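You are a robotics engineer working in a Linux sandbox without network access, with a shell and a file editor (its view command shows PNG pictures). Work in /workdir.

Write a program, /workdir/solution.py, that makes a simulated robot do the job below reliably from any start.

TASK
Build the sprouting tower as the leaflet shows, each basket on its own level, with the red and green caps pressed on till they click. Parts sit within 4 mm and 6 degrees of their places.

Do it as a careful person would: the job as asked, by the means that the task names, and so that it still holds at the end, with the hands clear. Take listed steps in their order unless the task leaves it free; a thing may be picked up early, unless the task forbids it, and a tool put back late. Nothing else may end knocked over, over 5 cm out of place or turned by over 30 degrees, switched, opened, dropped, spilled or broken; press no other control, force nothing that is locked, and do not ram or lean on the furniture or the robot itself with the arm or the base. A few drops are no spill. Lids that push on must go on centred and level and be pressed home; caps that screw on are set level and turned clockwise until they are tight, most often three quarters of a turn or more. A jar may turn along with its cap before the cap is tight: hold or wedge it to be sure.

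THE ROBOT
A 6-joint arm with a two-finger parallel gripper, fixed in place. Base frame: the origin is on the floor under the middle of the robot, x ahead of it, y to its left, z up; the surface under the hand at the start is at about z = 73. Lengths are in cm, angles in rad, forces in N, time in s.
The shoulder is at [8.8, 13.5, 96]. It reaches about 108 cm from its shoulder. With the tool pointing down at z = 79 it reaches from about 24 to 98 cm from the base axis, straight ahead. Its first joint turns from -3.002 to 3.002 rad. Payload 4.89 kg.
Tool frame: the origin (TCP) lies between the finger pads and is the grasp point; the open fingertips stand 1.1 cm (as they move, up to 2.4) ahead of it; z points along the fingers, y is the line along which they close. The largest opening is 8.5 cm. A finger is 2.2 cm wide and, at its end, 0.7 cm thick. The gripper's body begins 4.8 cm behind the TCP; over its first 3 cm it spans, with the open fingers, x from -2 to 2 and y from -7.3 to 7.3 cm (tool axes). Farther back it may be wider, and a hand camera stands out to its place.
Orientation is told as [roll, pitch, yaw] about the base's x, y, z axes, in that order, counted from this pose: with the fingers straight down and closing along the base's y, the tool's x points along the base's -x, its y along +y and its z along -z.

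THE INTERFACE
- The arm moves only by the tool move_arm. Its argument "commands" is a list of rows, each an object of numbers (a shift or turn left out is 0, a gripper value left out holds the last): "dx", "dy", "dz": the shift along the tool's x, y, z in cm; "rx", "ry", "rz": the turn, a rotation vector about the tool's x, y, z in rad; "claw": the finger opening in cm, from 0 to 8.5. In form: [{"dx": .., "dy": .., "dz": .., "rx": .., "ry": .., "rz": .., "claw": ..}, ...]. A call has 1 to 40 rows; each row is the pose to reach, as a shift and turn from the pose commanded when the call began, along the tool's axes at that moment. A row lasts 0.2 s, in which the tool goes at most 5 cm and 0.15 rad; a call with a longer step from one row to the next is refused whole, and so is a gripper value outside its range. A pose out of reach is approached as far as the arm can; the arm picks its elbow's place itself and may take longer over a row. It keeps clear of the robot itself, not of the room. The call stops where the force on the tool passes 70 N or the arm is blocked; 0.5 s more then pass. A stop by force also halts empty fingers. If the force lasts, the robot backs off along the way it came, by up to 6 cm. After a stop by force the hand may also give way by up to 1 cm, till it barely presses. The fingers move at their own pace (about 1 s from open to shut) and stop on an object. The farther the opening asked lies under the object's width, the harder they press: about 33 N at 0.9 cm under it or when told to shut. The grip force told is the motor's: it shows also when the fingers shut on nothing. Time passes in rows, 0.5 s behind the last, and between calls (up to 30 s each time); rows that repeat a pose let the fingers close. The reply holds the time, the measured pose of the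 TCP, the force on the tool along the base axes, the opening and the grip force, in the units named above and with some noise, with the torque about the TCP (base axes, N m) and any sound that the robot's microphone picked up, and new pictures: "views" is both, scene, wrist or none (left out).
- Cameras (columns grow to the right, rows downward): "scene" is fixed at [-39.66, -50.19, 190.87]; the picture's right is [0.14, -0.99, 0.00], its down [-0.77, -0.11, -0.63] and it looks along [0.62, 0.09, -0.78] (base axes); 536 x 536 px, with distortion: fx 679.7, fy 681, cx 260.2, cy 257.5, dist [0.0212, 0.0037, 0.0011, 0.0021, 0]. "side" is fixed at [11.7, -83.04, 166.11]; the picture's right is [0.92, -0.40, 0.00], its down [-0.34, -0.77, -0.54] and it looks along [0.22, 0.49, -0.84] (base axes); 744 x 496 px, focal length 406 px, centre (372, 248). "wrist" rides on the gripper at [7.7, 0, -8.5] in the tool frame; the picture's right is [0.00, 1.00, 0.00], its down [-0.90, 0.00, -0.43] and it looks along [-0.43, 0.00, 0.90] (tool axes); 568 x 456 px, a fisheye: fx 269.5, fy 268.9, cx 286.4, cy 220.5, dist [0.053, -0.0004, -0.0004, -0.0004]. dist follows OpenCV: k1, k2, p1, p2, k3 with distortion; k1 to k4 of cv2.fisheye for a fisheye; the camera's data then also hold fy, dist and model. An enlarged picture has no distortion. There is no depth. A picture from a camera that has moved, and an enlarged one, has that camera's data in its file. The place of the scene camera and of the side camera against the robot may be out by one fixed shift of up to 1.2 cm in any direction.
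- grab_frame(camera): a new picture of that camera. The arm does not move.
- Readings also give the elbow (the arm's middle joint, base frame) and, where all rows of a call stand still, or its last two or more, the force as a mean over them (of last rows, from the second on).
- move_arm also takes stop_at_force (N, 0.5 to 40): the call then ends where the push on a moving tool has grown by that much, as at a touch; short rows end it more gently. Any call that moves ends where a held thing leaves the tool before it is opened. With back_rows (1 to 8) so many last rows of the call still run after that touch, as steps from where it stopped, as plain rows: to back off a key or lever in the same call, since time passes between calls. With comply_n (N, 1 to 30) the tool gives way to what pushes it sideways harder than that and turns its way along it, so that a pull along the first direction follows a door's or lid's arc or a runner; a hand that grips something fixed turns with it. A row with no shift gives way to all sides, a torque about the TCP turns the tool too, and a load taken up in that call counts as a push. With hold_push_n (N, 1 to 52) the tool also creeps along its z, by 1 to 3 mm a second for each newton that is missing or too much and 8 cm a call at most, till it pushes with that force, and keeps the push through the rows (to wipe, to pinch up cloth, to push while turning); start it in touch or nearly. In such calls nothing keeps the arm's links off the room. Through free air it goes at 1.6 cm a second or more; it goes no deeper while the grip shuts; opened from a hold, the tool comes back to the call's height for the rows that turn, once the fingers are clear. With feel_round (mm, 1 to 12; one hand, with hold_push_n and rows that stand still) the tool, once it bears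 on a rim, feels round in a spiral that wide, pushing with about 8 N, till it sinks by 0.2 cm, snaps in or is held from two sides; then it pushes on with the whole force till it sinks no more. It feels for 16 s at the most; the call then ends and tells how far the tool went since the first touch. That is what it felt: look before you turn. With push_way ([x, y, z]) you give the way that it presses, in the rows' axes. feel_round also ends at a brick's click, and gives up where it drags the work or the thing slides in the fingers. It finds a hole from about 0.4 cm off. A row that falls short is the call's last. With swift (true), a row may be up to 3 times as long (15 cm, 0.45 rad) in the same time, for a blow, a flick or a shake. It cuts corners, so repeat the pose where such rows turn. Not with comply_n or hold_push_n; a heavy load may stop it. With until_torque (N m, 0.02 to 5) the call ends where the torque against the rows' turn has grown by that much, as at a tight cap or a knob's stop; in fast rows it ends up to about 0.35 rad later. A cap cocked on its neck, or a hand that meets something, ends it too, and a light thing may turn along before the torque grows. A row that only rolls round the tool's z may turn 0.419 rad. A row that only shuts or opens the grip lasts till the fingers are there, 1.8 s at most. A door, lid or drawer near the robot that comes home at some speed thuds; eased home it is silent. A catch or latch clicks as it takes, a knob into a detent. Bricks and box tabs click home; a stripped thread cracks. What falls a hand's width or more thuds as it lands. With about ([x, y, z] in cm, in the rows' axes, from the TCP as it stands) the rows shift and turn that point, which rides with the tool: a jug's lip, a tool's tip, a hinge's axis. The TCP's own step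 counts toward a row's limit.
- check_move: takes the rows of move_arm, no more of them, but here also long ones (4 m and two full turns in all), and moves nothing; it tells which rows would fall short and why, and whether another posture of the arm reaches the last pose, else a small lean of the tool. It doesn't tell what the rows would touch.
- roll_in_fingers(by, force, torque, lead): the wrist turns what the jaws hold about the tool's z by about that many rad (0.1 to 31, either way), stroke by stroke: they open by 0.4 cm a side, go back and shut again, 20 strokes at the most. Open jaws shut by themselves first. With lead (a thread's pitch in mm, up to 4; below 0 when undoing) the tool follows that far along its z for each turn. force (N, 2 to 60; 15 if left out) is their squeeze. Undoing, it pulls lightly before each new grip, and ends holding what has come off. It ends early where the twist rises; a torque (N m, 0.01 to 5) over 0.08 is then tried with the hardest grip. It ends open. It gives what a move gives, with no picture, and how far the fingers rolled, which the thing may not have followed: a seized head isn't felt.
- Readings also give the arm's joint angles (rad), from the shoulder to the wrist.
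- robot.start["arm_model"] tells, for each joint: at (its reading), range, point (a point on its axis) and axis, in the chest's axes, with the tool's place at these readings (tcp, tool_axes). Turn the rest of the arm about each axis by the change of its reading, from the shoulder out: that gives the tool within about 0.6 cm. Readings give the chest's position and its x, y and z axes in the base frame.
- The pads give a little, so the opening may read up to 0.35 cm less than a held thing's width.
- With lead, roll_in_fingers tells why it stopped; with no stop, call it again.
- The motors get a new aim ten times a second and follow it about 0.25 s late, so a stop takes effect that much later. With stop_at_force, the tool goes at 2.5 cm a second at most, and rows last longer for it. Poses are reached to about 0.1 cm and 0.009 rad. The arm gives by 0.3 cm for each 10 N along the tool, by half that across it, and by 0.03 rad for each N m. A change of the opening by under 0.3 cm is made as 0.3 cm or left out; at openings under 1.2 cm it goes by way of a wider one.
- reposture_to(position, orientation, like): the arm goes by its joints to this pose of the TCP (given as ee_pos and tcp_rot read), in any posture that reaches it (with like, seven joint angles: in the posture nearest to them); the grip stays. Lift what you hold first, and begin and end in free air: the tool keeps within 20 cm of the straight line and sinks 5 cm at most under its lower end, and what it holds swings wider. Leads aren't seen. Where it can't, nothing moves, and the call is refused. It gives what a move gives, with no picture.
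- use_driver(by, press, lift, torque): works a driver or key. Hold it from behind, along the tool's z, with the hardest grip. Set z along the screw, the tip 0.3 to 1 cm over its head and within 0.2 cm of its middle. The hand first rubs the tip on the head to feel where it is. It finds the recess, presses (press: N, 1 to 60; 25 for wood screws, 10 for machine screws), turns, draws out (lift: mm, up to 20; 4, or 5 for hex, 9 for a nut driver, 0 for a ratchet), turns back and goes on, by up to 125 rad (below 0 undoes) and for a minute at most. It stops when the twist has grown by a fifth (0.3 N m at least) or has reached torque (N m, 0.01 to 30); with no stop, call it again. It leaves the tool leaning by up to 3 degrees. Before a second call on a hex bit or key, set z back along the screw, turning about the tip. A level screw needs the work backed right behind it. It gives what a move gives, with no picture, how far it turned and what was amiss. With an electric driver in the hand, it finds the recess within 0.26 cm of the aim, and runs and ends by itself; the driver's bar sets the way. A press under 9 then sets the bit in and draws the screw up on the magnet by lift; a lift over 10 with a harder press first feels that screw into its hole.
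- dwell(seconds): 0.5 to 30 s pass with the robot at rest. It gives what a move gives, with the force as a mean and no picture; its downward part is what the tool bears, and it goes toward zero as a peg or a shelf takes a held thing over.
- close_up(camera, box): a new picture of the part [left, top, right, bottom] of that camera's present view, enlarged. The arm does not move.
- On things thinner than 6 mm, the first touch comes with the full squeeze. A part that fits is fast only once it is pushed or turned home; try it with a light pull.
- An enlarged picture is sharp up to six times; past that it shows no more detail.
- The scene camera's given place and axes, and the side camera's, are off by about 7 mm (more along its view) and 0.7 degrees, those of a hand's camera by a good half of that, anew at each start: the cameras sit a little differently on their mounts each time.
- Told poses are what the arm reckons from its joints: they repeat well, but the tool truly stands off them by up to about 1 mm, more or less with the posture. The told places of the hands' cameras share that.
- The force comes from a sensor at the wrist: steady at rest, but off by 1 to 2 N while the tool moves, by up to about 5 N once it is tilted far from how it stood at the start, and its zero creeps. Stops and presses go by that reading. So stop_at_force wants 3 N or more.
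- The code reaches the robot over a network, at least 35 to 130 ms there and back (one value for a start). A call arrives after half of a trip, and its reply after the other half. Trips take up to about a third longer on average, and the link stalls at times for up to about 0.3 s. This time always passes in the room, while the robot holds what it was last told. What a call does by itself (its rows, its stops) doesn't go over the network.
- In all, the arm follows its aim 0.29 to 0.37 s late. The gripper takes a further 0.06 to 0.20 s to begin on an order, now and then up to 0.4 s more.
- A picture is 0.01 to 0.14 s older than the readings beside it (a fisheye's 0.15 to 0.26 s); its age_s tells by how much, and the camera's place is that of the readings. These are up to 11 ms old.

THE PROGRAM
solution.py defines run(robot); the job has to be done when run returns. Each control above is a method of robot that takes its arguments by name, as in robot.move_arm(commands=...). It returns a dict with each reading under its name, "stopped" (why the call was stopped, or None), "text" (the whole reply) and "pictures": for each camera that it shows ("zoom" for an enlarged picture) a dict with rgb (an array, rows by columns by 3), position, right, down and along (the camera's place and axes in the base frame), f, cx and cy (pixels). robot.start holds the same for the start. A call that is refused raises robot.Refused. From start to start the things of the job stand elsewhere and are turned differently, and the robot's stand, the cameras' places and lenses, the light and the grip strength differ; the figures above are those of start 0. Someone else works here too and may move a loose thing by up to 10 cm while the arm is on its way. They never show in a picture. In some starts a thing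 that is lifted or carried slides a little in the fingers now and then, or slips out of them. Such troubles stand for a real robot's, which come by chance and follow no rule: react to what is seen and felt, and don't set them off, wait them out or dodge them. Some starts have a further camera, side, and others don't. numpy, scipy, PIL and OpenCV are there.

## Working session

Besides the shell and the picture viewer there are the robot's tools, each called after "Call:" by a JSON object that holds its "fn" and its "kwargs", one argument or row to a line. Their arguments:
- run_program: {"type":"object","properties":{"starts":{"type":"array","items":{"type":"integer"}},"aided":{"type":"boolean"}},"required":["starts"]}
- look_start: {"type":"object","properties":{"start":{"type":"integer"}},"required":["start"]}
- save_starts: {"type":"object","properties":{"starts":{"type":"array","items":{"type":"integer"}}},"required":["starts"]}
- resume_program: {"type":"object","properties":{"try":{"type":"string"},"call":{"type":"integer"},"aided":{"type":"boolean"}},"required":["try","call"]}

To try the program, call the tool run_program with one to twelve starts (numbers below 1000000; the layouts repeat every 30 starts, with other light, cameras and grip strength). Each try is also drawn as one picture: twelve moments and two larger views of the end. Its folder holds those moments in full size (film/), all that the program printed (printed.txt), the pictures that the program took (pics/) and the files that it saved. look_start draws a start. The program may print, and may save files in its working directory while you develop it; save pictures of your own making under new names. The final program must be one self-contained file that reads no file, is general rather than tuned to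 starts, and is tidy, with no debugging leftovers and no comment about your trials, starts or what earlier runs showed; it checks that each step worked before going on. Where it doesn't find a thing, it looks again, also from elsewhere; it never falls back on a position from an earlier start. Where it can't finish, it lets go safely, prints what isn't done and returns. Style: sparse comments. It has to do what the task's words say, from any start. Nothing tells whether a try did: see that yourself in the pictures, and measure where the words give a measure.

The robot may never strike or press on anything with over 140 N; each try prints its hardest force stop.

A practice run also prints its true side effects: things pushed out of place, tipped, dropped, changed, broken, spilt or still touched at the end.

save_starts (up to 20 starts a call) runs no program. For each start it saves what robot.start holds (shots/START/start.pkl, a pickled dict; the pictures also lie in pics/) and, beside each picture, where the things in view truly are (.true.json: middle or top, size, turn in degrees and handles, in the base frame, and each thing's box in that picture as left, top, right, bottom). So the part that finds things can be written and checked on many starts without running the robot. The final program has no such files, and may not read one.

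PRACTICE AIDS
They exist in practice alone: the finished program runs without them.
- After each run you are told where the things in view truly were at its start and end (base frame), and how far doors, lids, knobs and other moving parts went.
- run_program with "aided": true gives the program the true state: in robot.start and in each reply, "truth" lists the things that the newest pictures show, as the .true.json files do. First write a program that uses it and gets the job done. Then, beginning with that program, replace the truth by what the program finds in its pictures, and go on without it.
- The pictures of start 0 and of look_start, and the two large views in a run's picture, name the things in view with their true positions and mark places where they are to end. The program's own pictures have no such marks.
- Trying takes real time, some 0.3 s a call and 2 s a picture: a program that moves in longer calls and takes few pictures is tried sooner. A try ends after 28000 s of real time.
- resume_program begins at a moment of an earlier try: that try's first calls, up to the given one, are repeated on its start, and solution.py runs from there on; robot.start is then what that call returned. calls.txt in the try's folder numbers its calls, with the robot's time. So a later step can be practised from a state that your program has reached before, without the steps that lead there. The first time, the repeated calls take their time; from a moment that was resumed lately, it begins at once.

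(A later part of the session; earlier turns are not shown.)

```bash
cd /workdir && wc -l src/* && cat src/a_geom.py src/b_parts.py src/c_vision.py
```

```text
  100 src/a_geom.py
  141 src/b_parts.py
  365 src/c_vision.py
  135 src/d_arm.py
  101 src/e_ground.py
  150 src/f_bench.py
  246 src/g_task.py
   86 src/z_dev.py
 1324 total
"""Builds the sprouting tower. Lengths are in cm, angles in rad, forces in N."""
import copy
import functools
import itertools

import cv2
import numpy as np
from scipy.optimize import least_squares
from scipy.spatial.transform import Rotation

UP = np.array([0.0, 0.0, 1.0])
DOWN = np.diag([-1.0, 1.0, -1.0])


# ---------------------------------------------------------------- poses

def turn(vector):
    return Rotation.from_rotvec(vector).as_matrix()


def turn_of(matrix):
    return Rotation.from_matrix(matrix).as_rotvec()


def unit(v):
    v = np.asarray(v, float)
    return v / np.maximum(np.linalg.norm(v, axis=-1, keepdims=True), 1e-9)


def wrap(angle, period=2 * np.pi):
    return (angle + period / 2) % period - period / 2


def heading(angle):
    return np.array([np.cos(angle), np.sin(angle), 0.0])


def bearing(v):
    return float(np.arctan2(v[1], v[0]))


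def apart(a, b):
    return float(np.hypot(a[0] - b[0], a[1] - b[1]))


def swing(a, b):
    """The shortest turn that takes direction a to direction b."""
    axis = np.cross(a, b)
    return turn(unit(axis) * np.arctan2(np.linalg.norm(axis), np.dot(a, b)))


def hand_axes(yaw, tilt=0.0):
    """Tool axes; a tilt above 0 points the fingers along the yaw and lowers the camera."""
    return turn(UP * yaw) @ turn([0, -tilt, 0]) @ DOWN


class Pose:
    def __init__(self, p=(0, 0, 0), R=None):
        self.p = np.array(p, float)
        self.R = np.eye(3) if R is None else R

    def __matmul__(self, other):
        return Pose(self.p + self.R @ other.p, self.R @ other.R)

    def __call__(self, points):
        return np.asarray(points, float) @ self.R.T + self.p

    def local(self, points):
        return (np.asarray(points, float) - self.p) @ self.R

    def inverse(self):
        return Pose(-self.R.T @ self.p, self.R.T)

    def shifted(self, by):
        return Pose(self.p + by, self.R)

    def raised(self, by):
        return Pose(self.p + UP * by, self.R)

    def nudge(self, twist):
        """Shifts and turns this pose along its own axes."""
        self.p, self.R = self(twist[:3]), self.R @ turn(twist[3:])

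    @property
    def axis(self):
        return self.R[:, 2]

    @property
    def lean(self):
        return float(np.arccos(np.clip(self.R[2, 2], -1, 1)))

    @property
    def yaw(self):
        return bearing(self.R[:, 0])


def upright(x, y, z, yaw=0.0):
    return Pose((x, y, z), turn(UP * yaw))


# ---------------------------------------------------------------- the kit

TABLE = 73.0
TRAY_FLOOR = TABLE + 0.5
TRAY_RIM = TABLE + 0.9
TRAY_SIZE = np.array([35.2, 32.4])
LEAFLET_TOP = TABLE + 26
POST_CIRCLE = 7.1
CORNERS = [POST_CIRCLE * heading(k * 2 * np.pi / 3) for k in range(3)]
BASE_TOP, BASE_WELL = 3.1, 1.4
DISH_FLOOR, DISH_WALL, EAR_TOP, SIPHON_TOP = 0.35, 5.41, 1.0, 1.8
PEG = 2.4


class Kind:
    """A part as turned profiles (x, y, [(radius, height), ...]) over its foot.

    width is what the fingers close on, nip the height of their tips, folds its symmetry
    (0 if round), and veils are profiles that hide edges but have none themselves.
    """

    def __init__(self, name, colour, lathes, width=0.0, nip=0.0, folds=0, veils=()):
        self.name, self.colour, self.width, self.nip, self.folds = name, colour, width, nip, folds
        self.lathes = [(x, y, np.array(profile, float)) for x, y, profile in lathes]
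        self.faces = np.array([(x, y, *a, *b) for x, y, profile in [*lathes, *veils]
                               for a, b in zip(profile, profile[1:])], float)
        self.height = self.faces[:, 5].max()
        self.radius = self.lathes[0][2][:, 0].max()
        self.slender = self.radius < 1.5
        rings = [(x, y, z0 + (z1 - z0) * s, r0 + (r1 - r0) * s) for x, y, r0, z0, r1, z1 in self.faces
                 for s in np.linspace(0, 1, int(abs(z1 - z0)) + 2) if z1 > z0]
        self.rings = np.unique(np.round(rings, 3), axis=0)
        self.skin = np.array([(x, y, z) + r * heading(a) for x, y, z, r in self.rings
                              for a in np.linspace(0, 2 * np.pi, int(6 + 3 * r), endpoint=False)])
        self.extent = np.linalg.norm(self.skin - UP * self.height / 2, axis=1).max()


def post_kind(name, colour, length):
    top = length + PEG
    profile = [(0, 0), (0.9, 0), (0.9, length), (0.4, length), (0.4, top - 0.13), (0.28, top), (0, top)]
    return Kind(name, colour, [(0, 0, profile)], width=1.8, nip=length - 3.2)


def cap_kind(colour, r):
    profile = [(0, 0), (r, 0), (r, 2.1), (r - 0.31, 2.4), (0, 2.4)]
    return Kind(colour + " cap", colour, [(0, 0, profile)], width=2 * r, nip=0.9)


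def basket_kind(colour, growth):
    bowl = [(1.16, 0), (4.15, 0), (4.41, 0.2), (4.41, 1.78), (4.14, 1.78), (4.14, 0.5), (1.5, 0.5),
            (1.5, 5.6), (1.16, 5.6), (1.16, 0)]
    sprouts = [(4.1, 0.5), (4.1, growth), (1.5, growth)]
    return Kind(colour + " basket", colour, [(0, 0, bowl)], width=3.0, nip=4.0, veils=[(0, 0, sprouts)])


BASE = Kind("base", "clay", [
    (0, 0, [(0, 0), (8.4, 0), (8.8, 0.47), (8.77, BASE_TOP), (5.43, BASE_TOP), (5.25, 2.88),
            (5.25, BASE_WELL), (0.9, BASE_WELL), (0.9, 3.15), (0.65, 3.4), (0, 3.4)])])
PIN = Kind("pin", "white", [(0, 0, [(0, 0), (0.4, 0), (0.4, 1.48), (0.29, 1.6), (0, 1.6)])])
DISH = Kind("dish", "white", [
    (0, 0, [(0, 0), (5.55, 0), (5.6, 0.05), (5.59, 2.2), (5.36, 2.2), (5.22, 2.06), (5.22, DISH_FLOOR),
            (0.49, DISH_FLOOR), (0.49, 1.66), (0.36, SIPHON_TOP), (0, SIPHON_TOP)]),
    *[(x, y, [(0.47, 0.02), (1.19, 0.02), (1.19, EAR_TOP), (0.47, EAR_TOP), (0.47, 0.02)])
      for x, y, _ in CORNERS]], width=0.38, nip=0.75, folds=3,
    veils=[(0.82 * x, 0.82 * y, [(0, -0.01), (0.75, -0.01), (0.75, 1.01), (0, 1.01)]) for x, y, _ in CORNERS])
DOME = Kind("dome", "clear", [
    (0, 0, [(0, 0), (5.11, 0), (5.11, 4.9), (3.98, 6.36), (0.93, 6.45), (1.2, 7.96), (0.86, 8.4), (0, 8.4)])],
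    width=2.4, nip=6.85)
LONG_POST = post_kind("long post", "white", 8.8)
SHORT_POST = post_kind("short post", "grey", 6.6)
RED_CAP = cap_kind("red", 0.9)
GREEN_CAP = cap_kind("green", 1.0)
GREEN_BASKET = basket_kind("green", 3.7)
PURPLE_BASKET = basket_kind("purple", 2.7)
YELLOW_BASKET = basket_kind("yellow", 1.1)
KIT = {GREEN_BASKET: 1, PURPLE_BASKET: 1, YELLOW_BASKET: 1, DISH: 2, DOME: 1,
       RED_CAP: 2, GREEN_CAP: 3, LONG_POST: 3, SHORT_POST: 3}
CAPS = (RED_CAP, GREEN_CAP)


class Part:
    def __init__(self, kind, pose):
        self.kind, self.pose = kind, pose

    @property
    def middle(self):
        return self.pose(UP * self.kind.height / 2)

    @property
    def skin(self):
        return self.pose(self.kind.skin)

    def copy(self):
        return Part(self.kind, self.pose)

    def columns(self):
        """Upright tubes (x, y, top, outer radius, inner radius) that cover the part."""
        if self.pose.lean < 0.1:
            x, y, r0, z0, r1, z1 = self.kind.faces.T
            return np.column_stack([self.pose(np.column_stack([x, y, np.maximum(z0, z1)])),
                                    np.maximum(r0, r1), np.minimum(r0, r1)])
        radii = self.kind.rings[:, 3]
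        tops = self.pose(self.kind.rings[:, :3]) + np.outer(radii * np.sin(self.pose.lean), UP)
        return np.column_stack([tops, radii, 0 * radii])


# ---------------------------------------------------------------- the hand

def fingertip(opening):
    """How far the fingertips stand ahead of the TCP."""
    return float(np.sqrt(5.75 ** 2 - (opening / 2 - 0.57) ** 2) - 3.3)


def finger_boxes(opening):
    """Boxes (low corner, high corner) round the fingers and their links, in the tool frame."""
    tip, y = fingertip(opening), opening / 2
    side = [(1.1, y, y + 0.75, tip - 3.75, tip), (0.8, y + 0.75, y + 1.4, tip - 3.75, tip - 0.9)]
    knuckle, elbow = (y + 0.75, tip - 4.45), (y + 2.55, tip - 5.1)
    for half, a, b in ((1.35, knuckle, elbow), (1.95, knuckle, (1.3, -7.7)), (1.35, elbow, (5.5 + 0.16 * y, -6.4 - 0.55 * y))):
        side += [(half, u - 0.62, u + 0.62, v - 0.62, v + 0.62) for u, v in np.linspace(a, b, 4)]
    boxes = [((-x, low, back), (x, high, front)) for x, y0, y1, back, front in side
             for low, high in ((y0, y1), (-y1, -y0))]
    return np.array(boxes + [((-3.3, -3.9, -14.0), (3.3, 3.9, -6.2))])


@functools.lru_cache(None)
def hand_balls(opening):
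    """Balls (x, y, z, radius) that outline the hand with its camera, in the tool frame."""
    balls = []
    for low, high in finger_boxes(opening)[:-1]:
        if high[2] > 0:
            depths = np.linspace(low[2], high[2], 5)
            balls += [(x, y, z, 0) for x in np.linspace(low[0], high[0], 4) for y in (low[1], high[1]) for z in depths]
        else:
            balls += [(x, *(low + high)[1:] / 2, 0.8) for x in np.linspace(low[0] + 0.5, high[0] - 0.5, 3)]
    balls += [(x, y, -7.8, 1.8) for x in (-2, 2) for y in (-2.5, 0, 2.5)]
    balls += [(0, 0, z, 4.5) for z in (-11, -14, -17, -20)]
    balls += [(8.3, 0, -9.6, 2.5), (6.3, 0, -11.2, 1.8), (4.5, 0, -12.3, 1.8)]
    return np.array(balls)


# ---------------------------------------------------------------- vision

# Hue (degrees), its tolerance and the limits of saturation in the plane of log(red / green)
# and log(blue / green), then the least brightness.
COLOURS = {
    "white": (0, 999, -1, 0.18, 80),
    "grey": (0, 999, -1, 0.18, 30),
    "clear": (0, 999, -1, 0.33, 45),
    "clay": (-26, 17, 0.26, 0.95, 40),
    "red": (0, 16, 0.55, 9, 40),
    "green": (-126, 24, 0.38, 9, 20),
    "purple": (58, 26, 0.32, 9, 20),
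    "yellow": (-81, 16, 0.52, 9, 40),
    "blue": (135, 32, 0.12, 0.8, 15),
    "wood": (-52, 17, 0.24, 0.8, 30),
}
BINS = 8
STRIDE = 4


class View:
    """A picture of the hand camera, with the hand's pose and opening at that time."""

    def __init__(self, picture, mount, hand, opening):
        u, _, vt = np.linalg.svd(np.column_stack([picture[k] for k in ("right", "down", "along")]))
        self.told = Pose(picture["position"], u @ vt)
        self.mount, self.hand, self.opening = mount, hand, opening
        self.focal = np.array([picture["f"], picture.get("fy", picture["f"])])
        self.centre = np.array([picture["cx"], picture["cy"]]) - 0.5
        self.fisheye = np.asarray(picture["dist"]) if picture.get("model") == "fisheye" else None
        self.image = cv2.GaussianBlur(picture["rgb"].astype(np.float32), (0, 0), 0.7)
        self.size = np.array(self.image.shape[1::-1])
        self.maps = {}

    @property
    def pose(self):
        return self.told @ self.mount

    def bend(self, angle):
        return 1 + sum(k * angle ** (2 * i + 2) for i, k in enumerate(self.fisheye))

    def pixels(self, points):
        q = self.pose.local(points)
        if self.fisheye is None:
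            flat = q[..., :2] / np.maximum(q[..., 2:], 0.01)
        else:
            r = np.hypot(q[..., :1], q[..., 1:2]) + 1e-9
            angle = np.minimum(np.arctan2(r, q[..., 2:]), 1.5)
            flat = q[..., :2] * (angle * self.bend(angle) / r)
        return flat * self.focal + self.centre

    def rays(self, pixels):
        flat = (pixels - self.centre) / self.focal
        if self.fisheye is None:
            return unit(np.concatenate([flat, np.ones_like(flat[..., :1])], -1)) @ self.pose.R.T
        angle = bent = np.linalg.norm(flat, axis=-1, keepdims=True)
        for _ in range(6):
            angle = bent / self.bend(angle)
        return np.concatenate([unit(flat) * np.sin(angle), np.cos(angle)], -1) @ self.pose.R.T

    def scale(self, point):
        """Pixels for each cm at that point."""
        return self.focal[0] / np.linalg.norm(point - self.pose.p)

    def read(self, layer, pixels, *front):
        u, v = np.moveaxis(np.clip(np.rint(pixels), 0, self.size - 1).astype(int), -1, 0)
        return layer[(*front, v, u)]

    def sees(self, points, pixels):
        """Which points lie in the picture and not behind the hand."""
        if "free" not in self.maps:
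            grid = np.stack(np.meshgrid(*[np.arange(0, n, STRIDE) + STRIDE / 2 - 0.5 for n in self.size]), -1)
            rays = self.rays(grid)
            free = hand_depth(self.hand.local(self.pose.p), rays @ self.hand.R, self.opening)
            free[rays @ self.pose.axis < np.cos(1.02)] = 0
            free = cv2.erode(free.astype(np.float32), np.ones((3, 3)))
            free = np.kron(free, np.ones((STRIDE, STRIDE)))[:self.size[1], :self.size[0]]
            free[:4] = free[-4:] = free[:, :4] = free[:, -4:] = 0
            self.maps["free"] = free
        return np.linalg.norm(points - self.pose.p, axis=-1) < self.read(self.maps["free"], pixels)

    def colour(self, name):
        """How well each pixel has that colour, from 0 to 1."""
        if name not in self.maps:
            r, g, b = np.moveaxis(np.log(self.image + 6), -1, 0)
            hue, tolerance, palest, deepest, darkest = COLOURS[name]
            depth = np.hypot(r - g, b - g)
            sideways = np.radians(tolerance) - np.abs(wrap(np.arctan2(b - g, r - g) - np.radians(hue)))
            inside = np.minimum.reduce([sideways * (depth + 0.1), depth - palest, deepest - depth])
            self.maps[name] = np.clip(0.5 + inside / 0.08, 0, 1) * (self.image.max(-1) > darkest)
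        return self.maps[name]

    def edges(self, slack):
        """For each direction, how clear an edge across it lies within so many pixels."""
        if 0 not in self.maps:
            gx, gy = (cv2.Sobel(self.image, -1, *d, scale=1 / 8) for d in ((1, 0), (0, 1)))
            xx, xy, yy = (cv2.GaussianBlur((a * b).sum(-1), (0, 0), 0.8) for a, b in ((gx, gx), (gx, gy), (gy, gy)))
            angles = np.arange(BINS, dtype=np.float32) * np.float32(np.pi / BINS)
            power = [np.sqrt(np.abs(c * c * xx + 2 * c * s * xy + s * s * yy))
                     for c, s in zip(np.cos(angles), np.sin(angles))]
            self.maps[0] = np.array([np.clip((power[k] - 1.4 * power[k - BINS // 2] - 0.7) / 5, 0, 1)
                                     for k in range(BINS)])
        if slack not in self.maps:
            disc = cv2.getStructuringElement(cv2.MORPH_ELLIPSE, (2 * slack + 1,) * 2)
            self.maps[slack] = np.array([cv2.blur(cv2.dilate(m, disc), (slack | 1,) * 2) for m in self.maps[0]])
        return self.maps[slack]

    def nearest_edge(self, pixels, normals, span):
        """The offset along each normal to the likeliest edge, and that edge's contrast."""
        steps = np.arange(-span - 1, span + 1.01, 0.5)
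        line = pixels[:, None] + steps[:, None] * normals[:, None]
        side = normals[:, None, ::-1] * (1.2, -1.2)
        profile = sum(cv2.remap(self.image, (line + k * side).astype(np.float32), None, cv2.INTER_LINEAR,
                                borderMode=cv2.BORDER_REPLICATE) for k in (-1, 0, 1)) / 3
        slope = np.linalg.norm(profile[:, 2:] - profile[:, :-2], axis=-1)
        before, here, after, steps = slope[:, :-2], slope[:, 1:-1], slope[:, 2:], steps[2:-2]
        merit = (here > before) * (here >= after) * np.sqrt(here) * np.exp(-(steps / span) ** 2)
        best = np.arange(len(merit)), merit.argmax(1)
        curve = np.minimum(before[best] - 2 * here[best] + after[best], -1e-6)
        offset = steps[best[1]] + np.clip(0.25 * (before[best] - after[best]) / curve, -0.5, 0.5)
        return offset, here[best] * (merit[best] > 0)


def hand_depth(eye, rays, opening):
    """How far rays from the eye run before they meet the hand, all in the tool frame."""
    depth = np.full(rays.shape[:-1], 1e3)
    for low, high in finger_boxes(opening):
        a, b = (low - eye) / (rays + 1e-9), (high - eye) / (rays + 1e-9)
        enter, leave = np.minimum(a, b).max(-1), np.maximum(a, b).min(-1)
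        depth = np.where((enter < leave) & (enter > 0), np.minimum(depth, enter), depth)
    return depth


def hides(part, points, eye):
    """Which points the part hides from the eye."""
    x, y, r0, z0, r1, z1 = part.kind.faces.T
    start = part.pose.local(points)
    dx, dy, dz = (part.pose.local(eye) - start).T[..., None]
    ox, oy, oz = start[:, :1] - x, start[:, 1:2] - y, start[:, 2:] - z0
    rise = z1 - z0
    flat = np.abs(rise) < 1e-6
    slope = (r1 - r0) / np.where(flat, 1, rise)
    with np.errstate(all="ignore"):
        t = -oz / dz
        r = np.hypot(ox + t * dx, oy + t * dy)
        hit = flat & (t > 0) & (t < 1) & ((r - r0) * (r - r1) < 0)
        r = r0 + slope * oz
        a, b = dx * dx + dy * dy - (slope * dz) ** 2, ox * dx + oy * dy - r * slope * dz
        root = np.sqrt(b * b - a * (ox * ox + oy * oy - r * r))
        for t in ((-b - root) / a, (-b + root) / a):
            z = oz + t * dz
            hit |= ~flat & (t > 0) & (t < 1) & (z * (z - rise) < 0)
    return hit.any(1)


def in_line(part, other, eye):
    """Whether the two parts may overlap as seen from the eye."""
    rays = np.array([part.middle, other.middle]) - eye
    spans = np.arcsin(np.minimum(np.array([part.kind.extent, other.kind.extent]) / np.linalg.norm(rays, axis=1), 1))
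    return np.prod(unit(rays), axis=0).sum() > np.cos(spans.sum())


def lathe_edges(profile, eye, step):
    """Rows (point, tangent, outward, is outline) on the edges of a turned profile seen from the eye."""
    run = np.diff(profile, axis=0)
    normal = unit(run[:, ::-1] * (1, -1))
    far, towards = max(np.hypot(*eye[:2]), 1e-6), bearing(eye)
    rows = []

    def add(r, z, angle, out, along, outline):
        c, s, one = np.cos(angle), np.sin(angle), np.ones_like(angle)
        tangent = (-s, c, 0 * c) if along is None else (along[0] * c, along[0] * s, along[1] * one)
        rows.append(np.column_stack([r * c, r * s, z * one, *tangent, out[0] * c, out[0] * s, out[1] * one,
                                     outline * one]))

    for j, (r, z) in enumerate(profile[:-1]):
        if j and run[j - 1] @ normal[j] > 0:
            angle = np.linspace(0, 2 * np.pi, int(np.clip(2 * np.pi * r / step, 20, 90)), endpoint=False)
            a, b = ((far * np.cos(angle - towards) - r) * n[0] + (eye[2] - z) * n[1] > 0 for n in normal[j - 1:j + 1])
            keep = (a != b) | (a & b & (normal[j - 1] @ normal[j] < 0.2))
            add(r, z, angle[keep], unit(normal[j - 1] + normal[j]), None, (a != b)[keep])
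        count = min(int(np.hypot(*run[j]) / step), 30)
        if normal[j, 0] > 0.3 and count:
            cosine = (r + run[j, 0] / run[j, 1] * (eye[2] - z)) / far
            s = (np.arange(count) + 0.5) / count
            for sign in (-1, 1) if abs(cosine) < 1 else ():
                add(r + s * run[j, 0], z + s * run[j, 1], np.full(count, towards + sign * np.arccos(cosine)),
                    normal[j], unit(run[j]), 1)
    return np.vstack(rows)


def visible_edges(part, view, others=(), spacing=4.0):
    """Points on the part's unhidden edges, their outward normals in the picture, and which are outline."""
    eye, step = part.pose.local(view.pose.p), spacing / view.scale(part.middle)
    rows = np.vstack([lathe_edges(profile, eye - (x, y, 0), step) + np.r_[x, y, np.zeros(8)]
                      for x, y, profile in part.kind.lathes])
    points, tangent, outward = part.pose(rows[:, :3]), rows[:, 3:6] @ part.pose.R.T, rows[:, 6:9] @ part.pose.R.T
    keep = ~hides(part, points + 0.02 * outward, view.pose.p)
    for other in others:
        if other is not part and keep.any() and in_line(part, other, view.pose.p):
            keep[keep] = ~hides(other, (points + 0.02 * outward + 0.06 * unit(view.pose.p - points))[keep], view.pose.p)
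    pixels = view.pixels(points)
    normals = unit(view.pixels(points + 0.01 * tangent) - pixels)[:, ::-1] * (1, -1)
    normals *= np.sign(((view.pixels(points + 0.01 * outward) - pixels) * normals).sum(1, keepdims=True) + 1e-12)
    return points[keep], normals[keep], rows[keep, 9] > 0


def agreement(kind, view, points, normals, slack):
    """Sums of edge and colour agreement over the last axis of points, and how many of them are seen."""
    pixels = view.pixels(points)
    seen = view.sees(points, pixels)
    bins = np.rint(np.arctan2(normals[..., 1], normals[..., 0]) * BINS / np.pi).astype(int) % BINS
    colour = view.read(view.colour(kind.colour), pixels - (1.8 + 0.6 * slack) * normals)
    edge = view.read(view.edges(slack), pixels, bins)
    return (edge * (0.35 + 0.65 * colour) * seen).sum(-1), seen.sum(-1)


def support(group, views, others=()):
    """The share of the parts' outlines that the views bear out, from 0 to 1."""
    good, count = 0.0, 6.0
    for part, view in itertools.product(group, views):
        points, normals, outline = visible_edges(part, view, [*group, *others])
        a, b = agreement(part.kind, view, points[outline], normals[outline], 1)
        good, count = good + a, count + b
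    return good / count


def displace(group, twist, axes):
    """Shifts the parts, and turns them about the first one's middle, along the given axes."""
    R, middle = turn(axes @ twist[3:6]), group[0].middle
    for part in group:
        part.pose = Pose(middle + axes @ twist[:3] - R @ middle, R) @ part.pose


def rummage(group, views, spread, axes=np.eye(3), others=()):
    """Moves the parts as one to the best of many poses within the spread (three shifts, three turns)."""
    rng = np.random.default_rng(0)
    spread = np.array(spread, float)
    lever = np.r_[1, 1, 1, np.full(3, max(np.linalg.norm(part.skin - group[0].middle, axis=1).max() for part in group))]
    while (spread * lever).max() * max(view.scale(group[0].middle) for view in views) > 2.5:
        twists = rng.uniform(-1, 1, (min(100 * 2 ** np.count_nonzero(spread), 2000), 6)) * spread
        twists[0] = 0
        turns, middle = Rotation.from_rotvec(twists[:, 3:] @ axes.T).as_matrix(), group[0].middle
        good, count = 0.0, 10.0
        for part, view in itertools.product(group, views):
            slack = int(np.clip(0.12 * (spread * lever).max() * view.scale(middle), 1, 9))
            points, normals, outline = visible_edges(part, view, [*group, *others], spacing=6.0 + slack)
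            trial = (points[outline] - middle) @ turns.transpose(0, 2, 1) + (middle + twists[:, :3] @ axes.T)[:, None]
            a, b = agreement(part.kind, view, trial, normals[outline], slack)
            good, count = good + a, count + b
        displace(group, twists[np.argmax(good / (count + 0.5 * count.max()))], axes)
        spread *= 0.42


def fit(group, views, give, axes=np.eye(3), others=(), mount=None):
    """Draws the parts as one onto the edges in the views; give is how freely they may shift and turn.

    With a mount, that is fitted as well.
    """
    free_mount = np.repeat([0.5, 0.01], 3) if mount else np.full(6, 1e-6)
    stiffness = 1 / np.r_[np.maximum(give, 1e-6), free_mount, 0.3] ** 2
    total = np.zeros(13)
    for span in (6, 4, 3, 2, 2):
        rows, misses, weights = [], [], []
        for part, view in itertools.product(group, views):
            points, normals, outline = visible_edges(part, view, [*group, *others])
            pixels = view.pixels(points)
            seen = view.sees(points, pixels)
            if not seen.any():
                continue
            points, normals, outline, pixels = points[seen], normals[seen], outline[seen], pixels[seen]
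            offset, contrast = view.nearest_edge(pixels, normals, span)
            pull = np.column_stack([((view.pixels(points + d) - pixels) * normals).sum(1) * 100 for d in np.eye(3) / 100])
            rows.append(np.column_stack([pull @ axes, np.cross(points - group[0].middle, pull) @ axes, -pull @ view.pose.R,
                                         -np.cross(points - view.pose.p, pull) @ view.pose.R, outline]))
            misses.append(offset - total[12] * outline)
            weights.append(np.clip((contrast - 2.5) / 12, 0, 1) * np.where(outline, 1, 0.4))
        if not rows:
            return
        rows, misses, weights = np.vstack(rows), np.concatenate(misses), np.concatenate(weights)
        step = np.zeros(13)
        for _ in range(4):
            weighted = rows.T * (weights / (1 + ((misses - rows @ step) * 3 / span) ** 2))
            step = np.linalg.solve(weighted @ rows + np.diag(stiffness), weighted @ misses - stiffness * total)
        total += step
        displace(group, step, axes)
        if mount:
            mount.nudge(step[6:12])


def locate(group, views, spread, axes=np.eye(3), others=()):
    """Fits the parts within the spread of where they are thought to be; returns their support."""
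    rummage(group, views, spread, axes, others)
    fit(group, views, np.array(spread) / 2, axes, others)
    return support(group, views, others)


def rests(kind, lying):
    """Poses in which a part can rest on the ground, its middle over the origin."""
    if not lying:
        return [upright(0, 0, 0, yaw) for yaw in np.arange(9) * 2 * np.pi / 9 / kind.folds] if kind.folds else [Pose()]
    yaws = np.arange(6) * np.pi / 6 if kind in CAPS else np.arange(48) * np.pi / 24
    turns = [turn(UP * yaw) @ turn([0, np.pi / 2, 0]) for yaw in yaws]
    return [Pose(UP * 0.96 * kind.radius - R[:, 2] * kind.height / 2, R) for R in turns]


def fits(part, others):
    """Whether there is room for the part among the others."""
    if not others:
        return True
    centres = np.vstack([other.pose(other.kind.rings[:, :3]) for other in others])
    radii = np.concatenate([other.kind.rings[:, 3] for other in others])
    offset = part.pose(part.kind.rings[:, :3])[:, None] - centres
    near = np.hypot(offset[..., 0], offset[..., 1]) < 0.7 * (part.kind.rings[:, 3:] + radii)
    return not (near & (np.abs(offset[..., 2]) < 0.8)).any()


def hunt(kind, lying, views, spots, others, count=1):
    """Likely parts of the kind that rest on one of the spots, each with its support, the best first."""
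    poses = rests(kind, lying)
    middles, tinted, looks = spots + Part(kind, poses[0]).middle, 0.0, 0.01
    for view in views:
        pixels = view.pixels(middles)
        seen = view.sees(middles, pixels)
        blurred = cv2.blur(view.colour(kind.colour), (1 + int(kind.radius * view.scale(middles.mean(0))),) * 2)
        tinted, looks = tinted + view.read(blurred, pixels) * seen, looks + seen
    spots = spots[tinted / looks > 0.3]
    scores = np.zeros((len(spots), len(poses)))
    tiles = np.unique(np.floor(spots[:, :2] / 8), axis=0, return_inverse=True)[1].ravel()
    for tile, (k, pose) in itertools.product(np.unique(tiles), enumerate(poses)):
        here = spots[tiles == tile]
        part, good, seen = Part(kind, pose.shifted(here.mean(0))), 0.0, 25.0
        for view in views:
            points, normals, outline = visible_edges(part, view, spacing=7.0)
            slack = int(np.clip(0.3 * view.scale(part.middle), 2, 9))
            a, b = agreement(kind, view, points[outline] + (here - here.mean(0))[:, None], normals[outline], slack)
            good, seen = good + a, seen + b
        scores[tiles == tile, k] = good / seen
    found, tried = [], []
    for index in np.argsort(-scores.max(1))[:600]:
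        part = Part(kind, poses[scores[index].argmax()].shifted(spots[index]))
        if any(apart(part.middle, middle) < max(1.2, kind.radius / 2) for middle in tried) or not fits(part, others):
            continue
        tried.append(part.middle)
        spin = 0.4 if lying and kind in CAPS else 0.15 if lying or kind.folds else 0
        found.append((locate([part], views, [0.6, 0.6, 0.2, 0, 0, spin], others=others), part))
        if len(tried) > count + 3:
            break
    return sorted(found, key=lambda hit: -hit[0])


def take_stock(wanted, views, spots, others, fallen=False):
    """The wanted kinds of part that the views show on the spots; the clearest are believed first."""
    wanted, found = list(wanted), []
    for least in (0.75, 0.55):
        hits = [hit for kind in dict.fromkeys(wanted)
                for lying in ((True, False) if fallen and kind.slender else (kind in CAPS,))
                for hit in hunt(kind, lying, views, spots, [*others, *found], wanted.count(kind))]
        for score, part in sorted(hits, key=lambda hit: -hit[0] - 0.01 * hit[1].kind.extent):
            if score > least and part.kind in wanted and fits(part, [*others, *found]):
                wanted.remove(part.kind)
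                found.append(part)
    return found
```

```bash
cd /workdir && cat src/d_arm.py src/e_ground.py src/f_bench.py
```

```text
# ---------------------------------------------------------------- the arm

SHOULDER = np.array([6.0, 0.0, 96.0])
FULL_STRETCH, WRIST_SIDE, WRIST_LINK, TOOL_LENGTH = 81.7, 13.4, 10.0, 24.2
ROW_KEYS = ("dx", "dy", "dz", "rx", "ry", "rz")


class Trouble(Exception):
    """A step went wrong."""


def posture(hand):
    """First joint, reach of the wrist, height of the TCP, and the wrist's pitch, roll and spin."""
    wrist = hand.p - TOOL_LENGTH * hand.axis - SHOULDER
    reach = np.sqrt(max(wrist[0] ** 2 + wrist[1] ** 2 - WRIST_SIDE ** 2, 1))
    first = bearing(wrist) - np.arctan2(WRIST_SIDE, reach)
    angles = Rotation.from_matrix(turn(-UP * first) @ hand.R @ DOWN).as_euler("YXZ")
    return np.array([first, reach, hand.p[2], *angles])


def hand_at(joints):
    plane = turn(UP * joints[0])
    R = plane @ Rotation.from_euler("YXZ", joints[3:]).as_matrix() @ DOWN
    x, y, _ = SHOULDER + plane @ (joints[1], WRIST_SIDE, 0) + TOOL_LENGTH * R[:, 2]
    return Pose((x, y, joints[2]), R)


def wrist_points(hand):
    """The middles of the three wrist joints, from the hand inwards."""
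    first, _, _, pitch, _, _ = posture(hand)
    third = hand.p - TOOL_LENGTH * hand.axis
    second = third - WRIST_LINK * (np.cos(pitch) * heading(first) - np.sin(pitch) * UP)
    return np.array([third, second, second - WRIST_SIDE * heading(first + np.pi / 2)])


def stretch(hand):
    return float(np.linalg.norm(wrist_points(hand)[2] - SHOULDER))


def body_balls(hand, opening):
    """Balls round the hand, the wrist and the end of the forearm, in the base frame."""
    balls = hand_balls(round(opening, 1))
    third, second, first = wrist_points(hand)
    forearm = unit(SHOULDER + UP * np.sqrt(max(FULL_STRETCH ** 2 - stretch(hand) ** 2, 0)) - first)
    links = [third - 2 * hand.axis, second, (second + third) / 2, (first + second) / 2, first,
             *[first + forearm * d for d in (7, 14, 21)]]
    return np.vstack([np.column_stack([hand(balls[:, :3]), balls[:, 3]]), np.column_stack([links, np.full(8, 6.2)])])


def between(a, b, share):
    return Pose(a.p + (b.p - a.p) * share, a.R @ turn(turn_of(a.R.T @ b.R) * share))


def spaced(path, step, ease=True):
    """Poses along the path, one for each row and at most a step apart."""
    legs = [max(np.linalg.norm(b.p - a.p) / step, np.linalg.norm(turn_of(a.R.T @ b.R)) / 0.11, 1e-6)
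            for a, b in zip(path, path[1:])]
    ends = np.r_[0, np.cumsum(legs)]
    speeds = np.ones(int(np.ceil(ends[-1])))
    if ease and ends[-1] > 1:
        speeds = np.r_[0.35, 0.7, speeds[1:], 0.6, 0.25]
    marks = np.interp(np.cumsum(speeds) / speeds.sum() * ends[-1], ends, np.arange(len(path)))
    return [between(path[k], path[k + 1], mark - k) for mark in marks for k in [min(int(mark), len(path) - 2)]]


class Arm:
    """Keeps track of the commanded pose, which rows are counted from."""

    def __init__(self, robot):
        self.robot, self.mount = robot, Pose()
        self.note(robot.start)
        self.hand, self.adrift = self.measured, False
        self.first_view = self.view(robot.start["pictures"]["wrist"])
        self.eye = self.measured.inverse() @ self.first_view.told

    def note(self, reply):
        self.reply, self.width = reply, reply["width"]
        self.measured = Pose(reply["ee_pos"], Rotation.from_euler("xyz", reply["tcp_rot"]).as_matrix() @ DOWN)

    def rows(self, poses):
        steps = [self.hand.inverse() @ pose for pose in poses]
        return [dict(zip(ROW_KEYS, map(float, [*step.p, *turn_of(step.R)]))) for step in steps]

    def reaches(self, goal):
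        a, b = posture(self.hand), posture(goal.raised(12))
        path = [hand_at(a + (b - a) * share).raised(4) for share in (0.25, 0.5, 0.75)] + [goal.raised(12), goal]
        text = self.robot.check_move(commands=self.rows(path))["text"]
        return "row 4" not in text and "row 5" not in text

    def follow(self, poses, **options):
        """Runs through the poses; returns why it stopped early, or None."""
        while poses:
            swung = [np.linalg.norm(turn_of(self.hand.R.T @ pose.R)) > 2.2 for pose in poses[:40]]
            count = swung.index(True) if any(swung) else 40
            self.note(self.robot.move_arm(commands=self.rows(poses[:count]), views="none", **options))
            self.hand, poses = poses[:count][-1], poses[count:]
            if self.reply["stopped"] or np.linalg.norm(self.measured.p - self.hand.p) > 2:
                self.hand, self.adrift = self.measured, True
                return self.reply["stopped"] or "it fell short"
        return None

    def glide(self, *path, step=4.0):
        """Moves through free air and lets the hand settle."""
        reason = self.follow(spaced([self.hand, *path], step) + [path[-1]] * 2)
        if reason:
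            raise Trouble(f"the arm stopped on its way: {reason}")
        astray = self.adrift or np.linalg.norm(self.measured.p - self.hand.p) > 0.15
        self.hand, self.adrift = between(self.hand, self.measured, 1.0 if astray else 0.4), False

    def feel(self, goal, force, slow):
        """Goes down to the goal, its last stretch slowly; tells whether a touch ended the move."""
        brake = goal.raised(min(slow, self.hand.p[2] - goal.p[2]))
        poses = spaced([self.hand, brake], 0.5, ease=False) + spaced([brake, goal], 0.15, ease=False)
        return bool(self.follow(poses, stop_at_force=force))

    def grip(self, opening):
        self.note(self.robot.move_arm(commands=[{"claw": float(np.clip(opening, 0, 8.5))}] * 2, views="none"))

    def view(self, picture):
        return View(picture, self.mount, self.measured, self.width)

    def look(self):
        return self.view(self.robot.grab_frame(camera="wrist")["pictures"]["wrist"])

    def zoom(self, points):
        """An enlarged picture that takes in the points."""
        lens = copy.copy(self.first_view)
        lens.told = self.measured @ self.eye
        pixels = np.clip(lens.pixels(points), 20, lens.size - 20)
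        side = int(np.clip(np.ptp(pixels, axis=0).max() * 1.05 + 30, 100, 380))
        left, top = np.clip((pixels.min(0) + pixels.max(0) - side) // 2, 0, lens.size - side)
        box = [int(left), int(top), int(left + side), int(top + side)]
        return self.view(self.robot.close_up(camera="wrist", box=box)["pictures"]["zoom"])


# ---------------------------------------------------------------- the table

def patch(centre, reach, step):
    """A square grid of points on the table round the centre."""
    line = np.arange(-reach, reach + step / 2, step)
    return np.stack(np.broadcast_arrays(centre[0] + line, centre[1] + line[:, None], TABLE), -1)


def disc(radius):
    return cv2.getStructuringElement(cv2.MORPH_ELLIPSE, (2 * int(radius) + 1,) * 2)


class Ground:
    """The trays, the bare table and whatever else stands on it, such as the leaflet."""
    STEP, REACH = 0.3, 69.0

    def __init__(self, views, base):
        self.cells = patch(base.pose.p, self.REACH, self.STEP)
        wood = blue = np.zeros(self.cells.shape[:2], np.float32)
        for view in views:
            pixels = view.pixels(self.cells + 0.6 * UP)
            seen = view.sees(self.cells, pixels)
            wood, blue = (np.maximum(layer, view.read(view.colour(name), pixels) * seen)
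                          for layer, name in ((wood, "wood"), (blue, "blue")))
        self.trays = self.find_trays(np.float32(blue - 1.5 * wood + 0.2))
        top = (wood > 0.5) | (self.inset(self.cells) > -1) | (np.linalg.norm(self.cells - base.pose.p, axis=-1) < 13)
        top = cv2.morphologyEx(cv2.medianBlur(np.uint8(top), 9), cv2.MORPH_OPEN, disc(8))
        labels = cv2.connectedComponents(cv2.morphologyEx(top, cv2.MORPH_CLOSE, disc(8)))[1]
        self.top = labels == labels[len(labels) // 2, len(labels) // 2]
        self.columns = np.vstack([self.rims(), self.walls()])

    def find_trays(self, evidence):
        half, hits = len(evidence) // 2, []
        box = tuple(int(n) | 1 for n in TRAY_SIZE / self.STEP)
        for degrees in np.arange(0, 180, 0.75):
            warp = cv2.getRotationMatrix2D((half, half), degrees, 1)
            cover = cv2.blur(cv2.warpAffine(evidence, warp, evidence.shape), box, borderType=cv2.BORDER_CONSTANT)
            for _ in range(2):
                _, score, _, peak = cv2.minMaxLoc(cover)
                cv2.circle(cover, peak, min(box), -9, -1)
                centre = upright(*self.cells[half, half], np.radians(degrees))
                hits.append((score, centre @ Pose(self.STEP * np.array([peak[0] - half, peak[1] - half, 0]))))
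        trays = []
        for score, tray in sorted(hits, key=lambda hit: -hit[0]):
            if score > 0.5 and all(apart(tray.p, other.p) > TRAY_SIZE.min() for other in trays):
                trays.append(tray)
        return trays

    def inset(self, points):
        """How far the points lie inside a tray's outline."""
        depths = [(TRAY_SIZE / 2 - np.abs(tray.local(points)[..., :2])).min(-1) for tray in self.trays]
        return np.max(depths + [np.full(np.shape(points)[:-1], -99.0)], axis=0)

    def height(self, points):
        return np.where(self.inset(points) > 0, TRAY_FLOOR, TABLE)

    def on_table(self, points):
        u, v = np.clip(np.rint((points - self.cells[0, 0]) / self.STEP).astype(int), 0, len(self.top) - 1).T[:2]
        return self.top[v, u]

    def spots(self, centre, reach, step=0.5):
        """Points on the table and the trays within that reach of the centre."""
        points = patch(centre, reach, step).reshape(-1, 3)
        points[:, 2] = self.height(points)
        return points[self.on_table(points) & (np.hypot(*(points - centre).T[:2]) <= reach)]

    def rims(self):
        cells = self.cells.reshape(-1, 3)
        cells = cells[np.abs(self.inset(cells) - 0.4) < self.STEP / 2]
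        return np.column_stack([cells[:, :2], np.tile([TRAY_RIM, 0.4, 0], (len(cells), 1))])

    def walls(self):
        """Whatever is not table and lies behind some table counts as an obstacle as tall as the leaflet."""
        depth = cv2.distanceTransform(np.uint8(~self.top), cv2.DIST_L2, 5)[::6, ::6] * self.STEP
        cells, depth = (layer[(depth > 0.6) & (depth < 8)] for layer in (self.cells[::6, ::6], depth))
        inwards = unit((SHOULDER - cells) * (1, 1, 0))
        behind = np.mean([self.on_table(cells + d * inwards) for d in range(9, 40, 3)], axis=0) > 0.5
        tops = np.minimum(TABLE + 3 + 4 * depth, LEAFLET_TOP)
        return np.column_stack([cells[:, :2], tops, np.tile([1.1, 0], (len(cells), 1))])[behind]


def gaps(balls, columns):
    """How far each ball's middle lies beside and above each column that is near."""
    low, high = balls[:, :2].min(0) - 12 - columns[:, 3:4], balls[:, :2].max(0) + 12 + columns[:, 3:4]
    x, y, top, outer, inner = columns[((columns[:, :2] > low) & (columns[:, :2] < high)).all(1)].T
    far = np.hypot(balls[:, :1] - x, balls[:, 1:2] - y)
    return np.maximum(far - outer, inner - far), balls[:, 2:3] - top


def clearance(balls, columns):
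    beside, above = gaps(balls, columns)
    distance = np.where((beside > 0) & (above > 0), np.hypot(beside, above), np.maximum(beside, above))
    return float((distance - balls[:, 3:]).min(initial=9.0))


def headroom(balls, columns, aside, over):
    """How far the balls must rise to be so much over every column that they pass so near."""
    beside, above = gaps(balls, columns)
    return float(np.where(beside - balls[:, 3:] < aside, balls[:, 3:] + over - above, 0).max(initial=0.0))


# ---------------------------------------------------------------- knowing the bench

def base_with_pins(pose):
    return [Part(BASE, pose)] + [Part(PIN, pose @ Pose(corner + UP * BASE_TOP)) for corner in CORNERS]


def lid(centre, top, inner=0.0):
    """A column that stands for everything not yet known beyond a distance from the centre."""
    return np.array([[centre[0], centre[1], top, 300.0, inner]])


class Bench:
    """Where everything is, and how the hand gets about among it."""

    def __init__(self, robot):
        self.arm = Arm(robot)
        self.loose, self.tower, self.lost = [], [], []
        self.held = self.ground = None
        self.scenery = lid(SHOULDER, LEAFLET_TOP)

    @property
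    def parts(self):
        return self.loose + self.tower

    def columns(self, skip=None):
        return np.vstack([self.scenery] + [part.columns() for part in self.parts if part is not skip])

    def balls(self, hand):
        balls = body_balls(hand, self.arm.width)
        if self.held:
            balls = np.vstack([balls, np.pad(hand(self.held.skin), ((0, 0), (0, 1)))])
        return balls

    def travel(self, goal):
        """Goes to the goal over everything in the way, rising and sinking straight at the ends."""
        a, b = posture(self.arm.hand), posture(goal)
        count = 2 + int(max(apart(self.arm.hand.p, goal.p) / 2.5, np.abs(b - a)[3:].max() / 0.12))
        poses, columns = [hand_at(joints) for joints in np.linspace(a, b, count)], self.columns()
        least = np.array([pose.p[2] + headroom(self.balls(pose), columns, 3.0, 2.5) for pose in poses])
        heights = least.copy()
        for i, j in itertools.combinations(range(count), 2):
            heights[i:j + 1] = np.maximum(heights[i:j + 1], np.linspace(least[i], least[j], j - i + 1))
        self.arm.glide(*[pose.raised(height - pose.p[2]) for pose, height in zip(poses, heights)], goal,
                       step=3.0 if self.held else 4.0)

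    def hover(self, point, height, spin=0.0):
        """Holds the camera at that height over the point, or higher if something is in the way."""
        axes = hand_axes(bearing(point - SHOULDER) + spin)
        hand = Pose((point[0], point[1], height) - axes @ self.arm.eye.p, axes)
        for _ in range(30):
            hand = hand.raised(headroom(self.balls(hand), self.columns(), 2.0, 2.0))
            if stretch(hand.raised(3)) < 78:
                break
            hand = hand.shifted(-2 * unit((hand.p - SHOULDER) * (1, 1, 0)))
        self.travel(hand)

    def look_down(self, point, height, spin=0.0):
        self.hover(point, height, spin)
        return self.arm.look()

    def find_base(self):
        view, outward = self.arm.first_view, bearing(self.arm.hand.p - SHOULDER)
        for angle in [*sorted(np.arange(-1.8, 1.0, 0.55), key=lambda angle: abs(angle + 0.4)), outward]:
            hits = hunt(BASE, False, [view], patch(view.pose.p, 60, 0.8).reshape(-1, 3), [])
            if hits and hits[0][0] > 0.55:
                return hits[0][1]
            view = self.look_down(SHOULDER + 48 * heading(angle), TABLE + 41)
        raise Trouble("the base is nowhere to be seen")

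    def calibrate(self, base, views):
        """Finds how the camera sits on the hand, and the base with its pins, from views of the base."""
        sightings = []
        for view in views:
            trial = base.copy()
            if locate([trial], [view], [1.8, 1.8, 1.0, 0, 0, 0]) > 0.7:
                sightings.append((view.told, view.pose.local(trial.pose.p)))

        def misses(x):
            mount = self.arm.mount @ Pose(x[:3], turn(x[3:6]))
            return np.r_[np.ravel([(told @ mount)(point) - (*x[6:], TABLE) for told, point in sightings]) / 0.05,
                         x[:3] / 0.5, x[3:6] / 0.008]

        if len(sightings) < 4:
            raise Trouble("the base was not seen clearly")
        x = least_squares(misses, np.r_[np.zeros(6), base.pose.p[:2]], loss="soft_l1").x
        self.arm.mount.nudge(x[:6])
        trials = [base_with_pins(upright(*x[6:], TABLE, yaw)) for yaw in np.arange(0, 2 * np.pi / 3, 0.02)]
        self.tower = max(trials, key=lambda group: support(group[1:], views[-2:]))
        fit(self.tower, views, [0.3, 0.3, 0, 0, 0, 0.05], mount=self.arm.mount)
        if support(self.tower, views) < 0.65:
            raise Trouble("the views of the base do not agree")

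    def survey(self):
        self.scenery = lid(SHOULDER, LEAFLET_TOP)
        base = self.find_base()
        azimuth, far = bearing(base.pose.p - SHOULDER), apart(base.pose.p, SHOULDER)
        views = [self.look_down(SHOULDER + (far - 2) * heading(azimuth + angle), TABLE + 41) for angle in (0.42, -0.42, 0)]
        hits = hunt(BASE, False, views[-1:], patch(base.pose.p, 14, 0.6).reshape(-1, 3), [])
        if not hits:
            raise Trouble("the base was not found again")
        base, close = hits[0][1], []
        self.scenery = np.vstack([lid(base.pose.p, LEAFLET_TOP, 19), lid(base.pose.p, TABLE + 12)])
        for spin, height, ahead, aside in ((0, 28, 9, 0), (1.5, 24, 3, -3), (-1.5, 24, 3, -3)):
            shift = turn(UP * (azimuth + spin)) @ (ahead, aside * np.sign(spin), 0)
            self.hover(base.pose.p - shift, TABLE + height, spin)
            close.append(self.arm.zoom(base.skin))
        self.calibrate(base, views + close)
        base = self.tower[0]
        self.ground = Ground(views, base)
        self.scenery = np.vstack([self.ground.columns, lid(base.pose.p, TABLE + 12)])
        for tray in self.ground.trays:
            outward = turn(UP * bearing(tray.p - SHOULDER))
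            views += [self.look_down(tray.p + outward @ (-7, aside, 0), TABLE + 31) for aside in (-8, 8)]
        self.ground = Ground(views, base)
        self.scenery = self.ground.columns
        self.loose, self.lost = [], [kind for kind, count in KIT.items() for _ in range(count)]
        spots = self.ground.spots(base.pose.p, self.ground.REACH)
        self.take_in(views, spots[self.ground.inset(spots) > -12], False)

    def take_in(self, views, spots, fallen=True):
        for part in take_stock(self.lost, views, spots, self.parts, fallen):
            self.lost.remove(part.kind)
            self.loose.append(part)

    def refresh(self):
        """Checks that the loose parts in view are where they were, and follows those that are not."""
        view = self.arm.look()
        for part in list(self.loose):
            if view.sees(part.skin, view.pixels(part.skin)).mean() < 0.8 or view.scale(part.middle) < 6:
                continue
            others = [other for other in self.parts if other is not part]
            if locate([part.copy()], [view], [0.4, 0.4, 0, 0, 0, 0], others=others) < 0.4:
                lying = part.pose.lean > 1
                for score, hit in hunt(part.kind, lying, [view], self.ground.spots(part.middle, 12), others)[:1]:
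                    if score > 0.7 and fits(hit, others):
                        part.pose = hit.pose

    def search(self, kind, near):
        """Looks for a part that has gone astray, first near a place and then all over the bench."""
        places = [(near, 16)] + [(place.p, 30) for place in [self.tower[0].pose, *self.ground.trays]]
        places += [(place + 24 * heading(angle), 22) for place, _ in places[1:] for angle in np.arange(4) * np.pi / 2 + 0.8]
        for centre, reach in places:
            if kind not in self.lost:
                return
            if self.ground.on_table(centre) and 25 < apart(centre, SHOULDER) < 110:
                outward = turn(UP * bearing(centre - SHOULDER))
                views = [self.look_down(centre + outward @ (-6, aside, 0), TABLE + 31) for aside in (-7, 7)]
                self.take_in(views, self.ground.spots(centre, reach))
```

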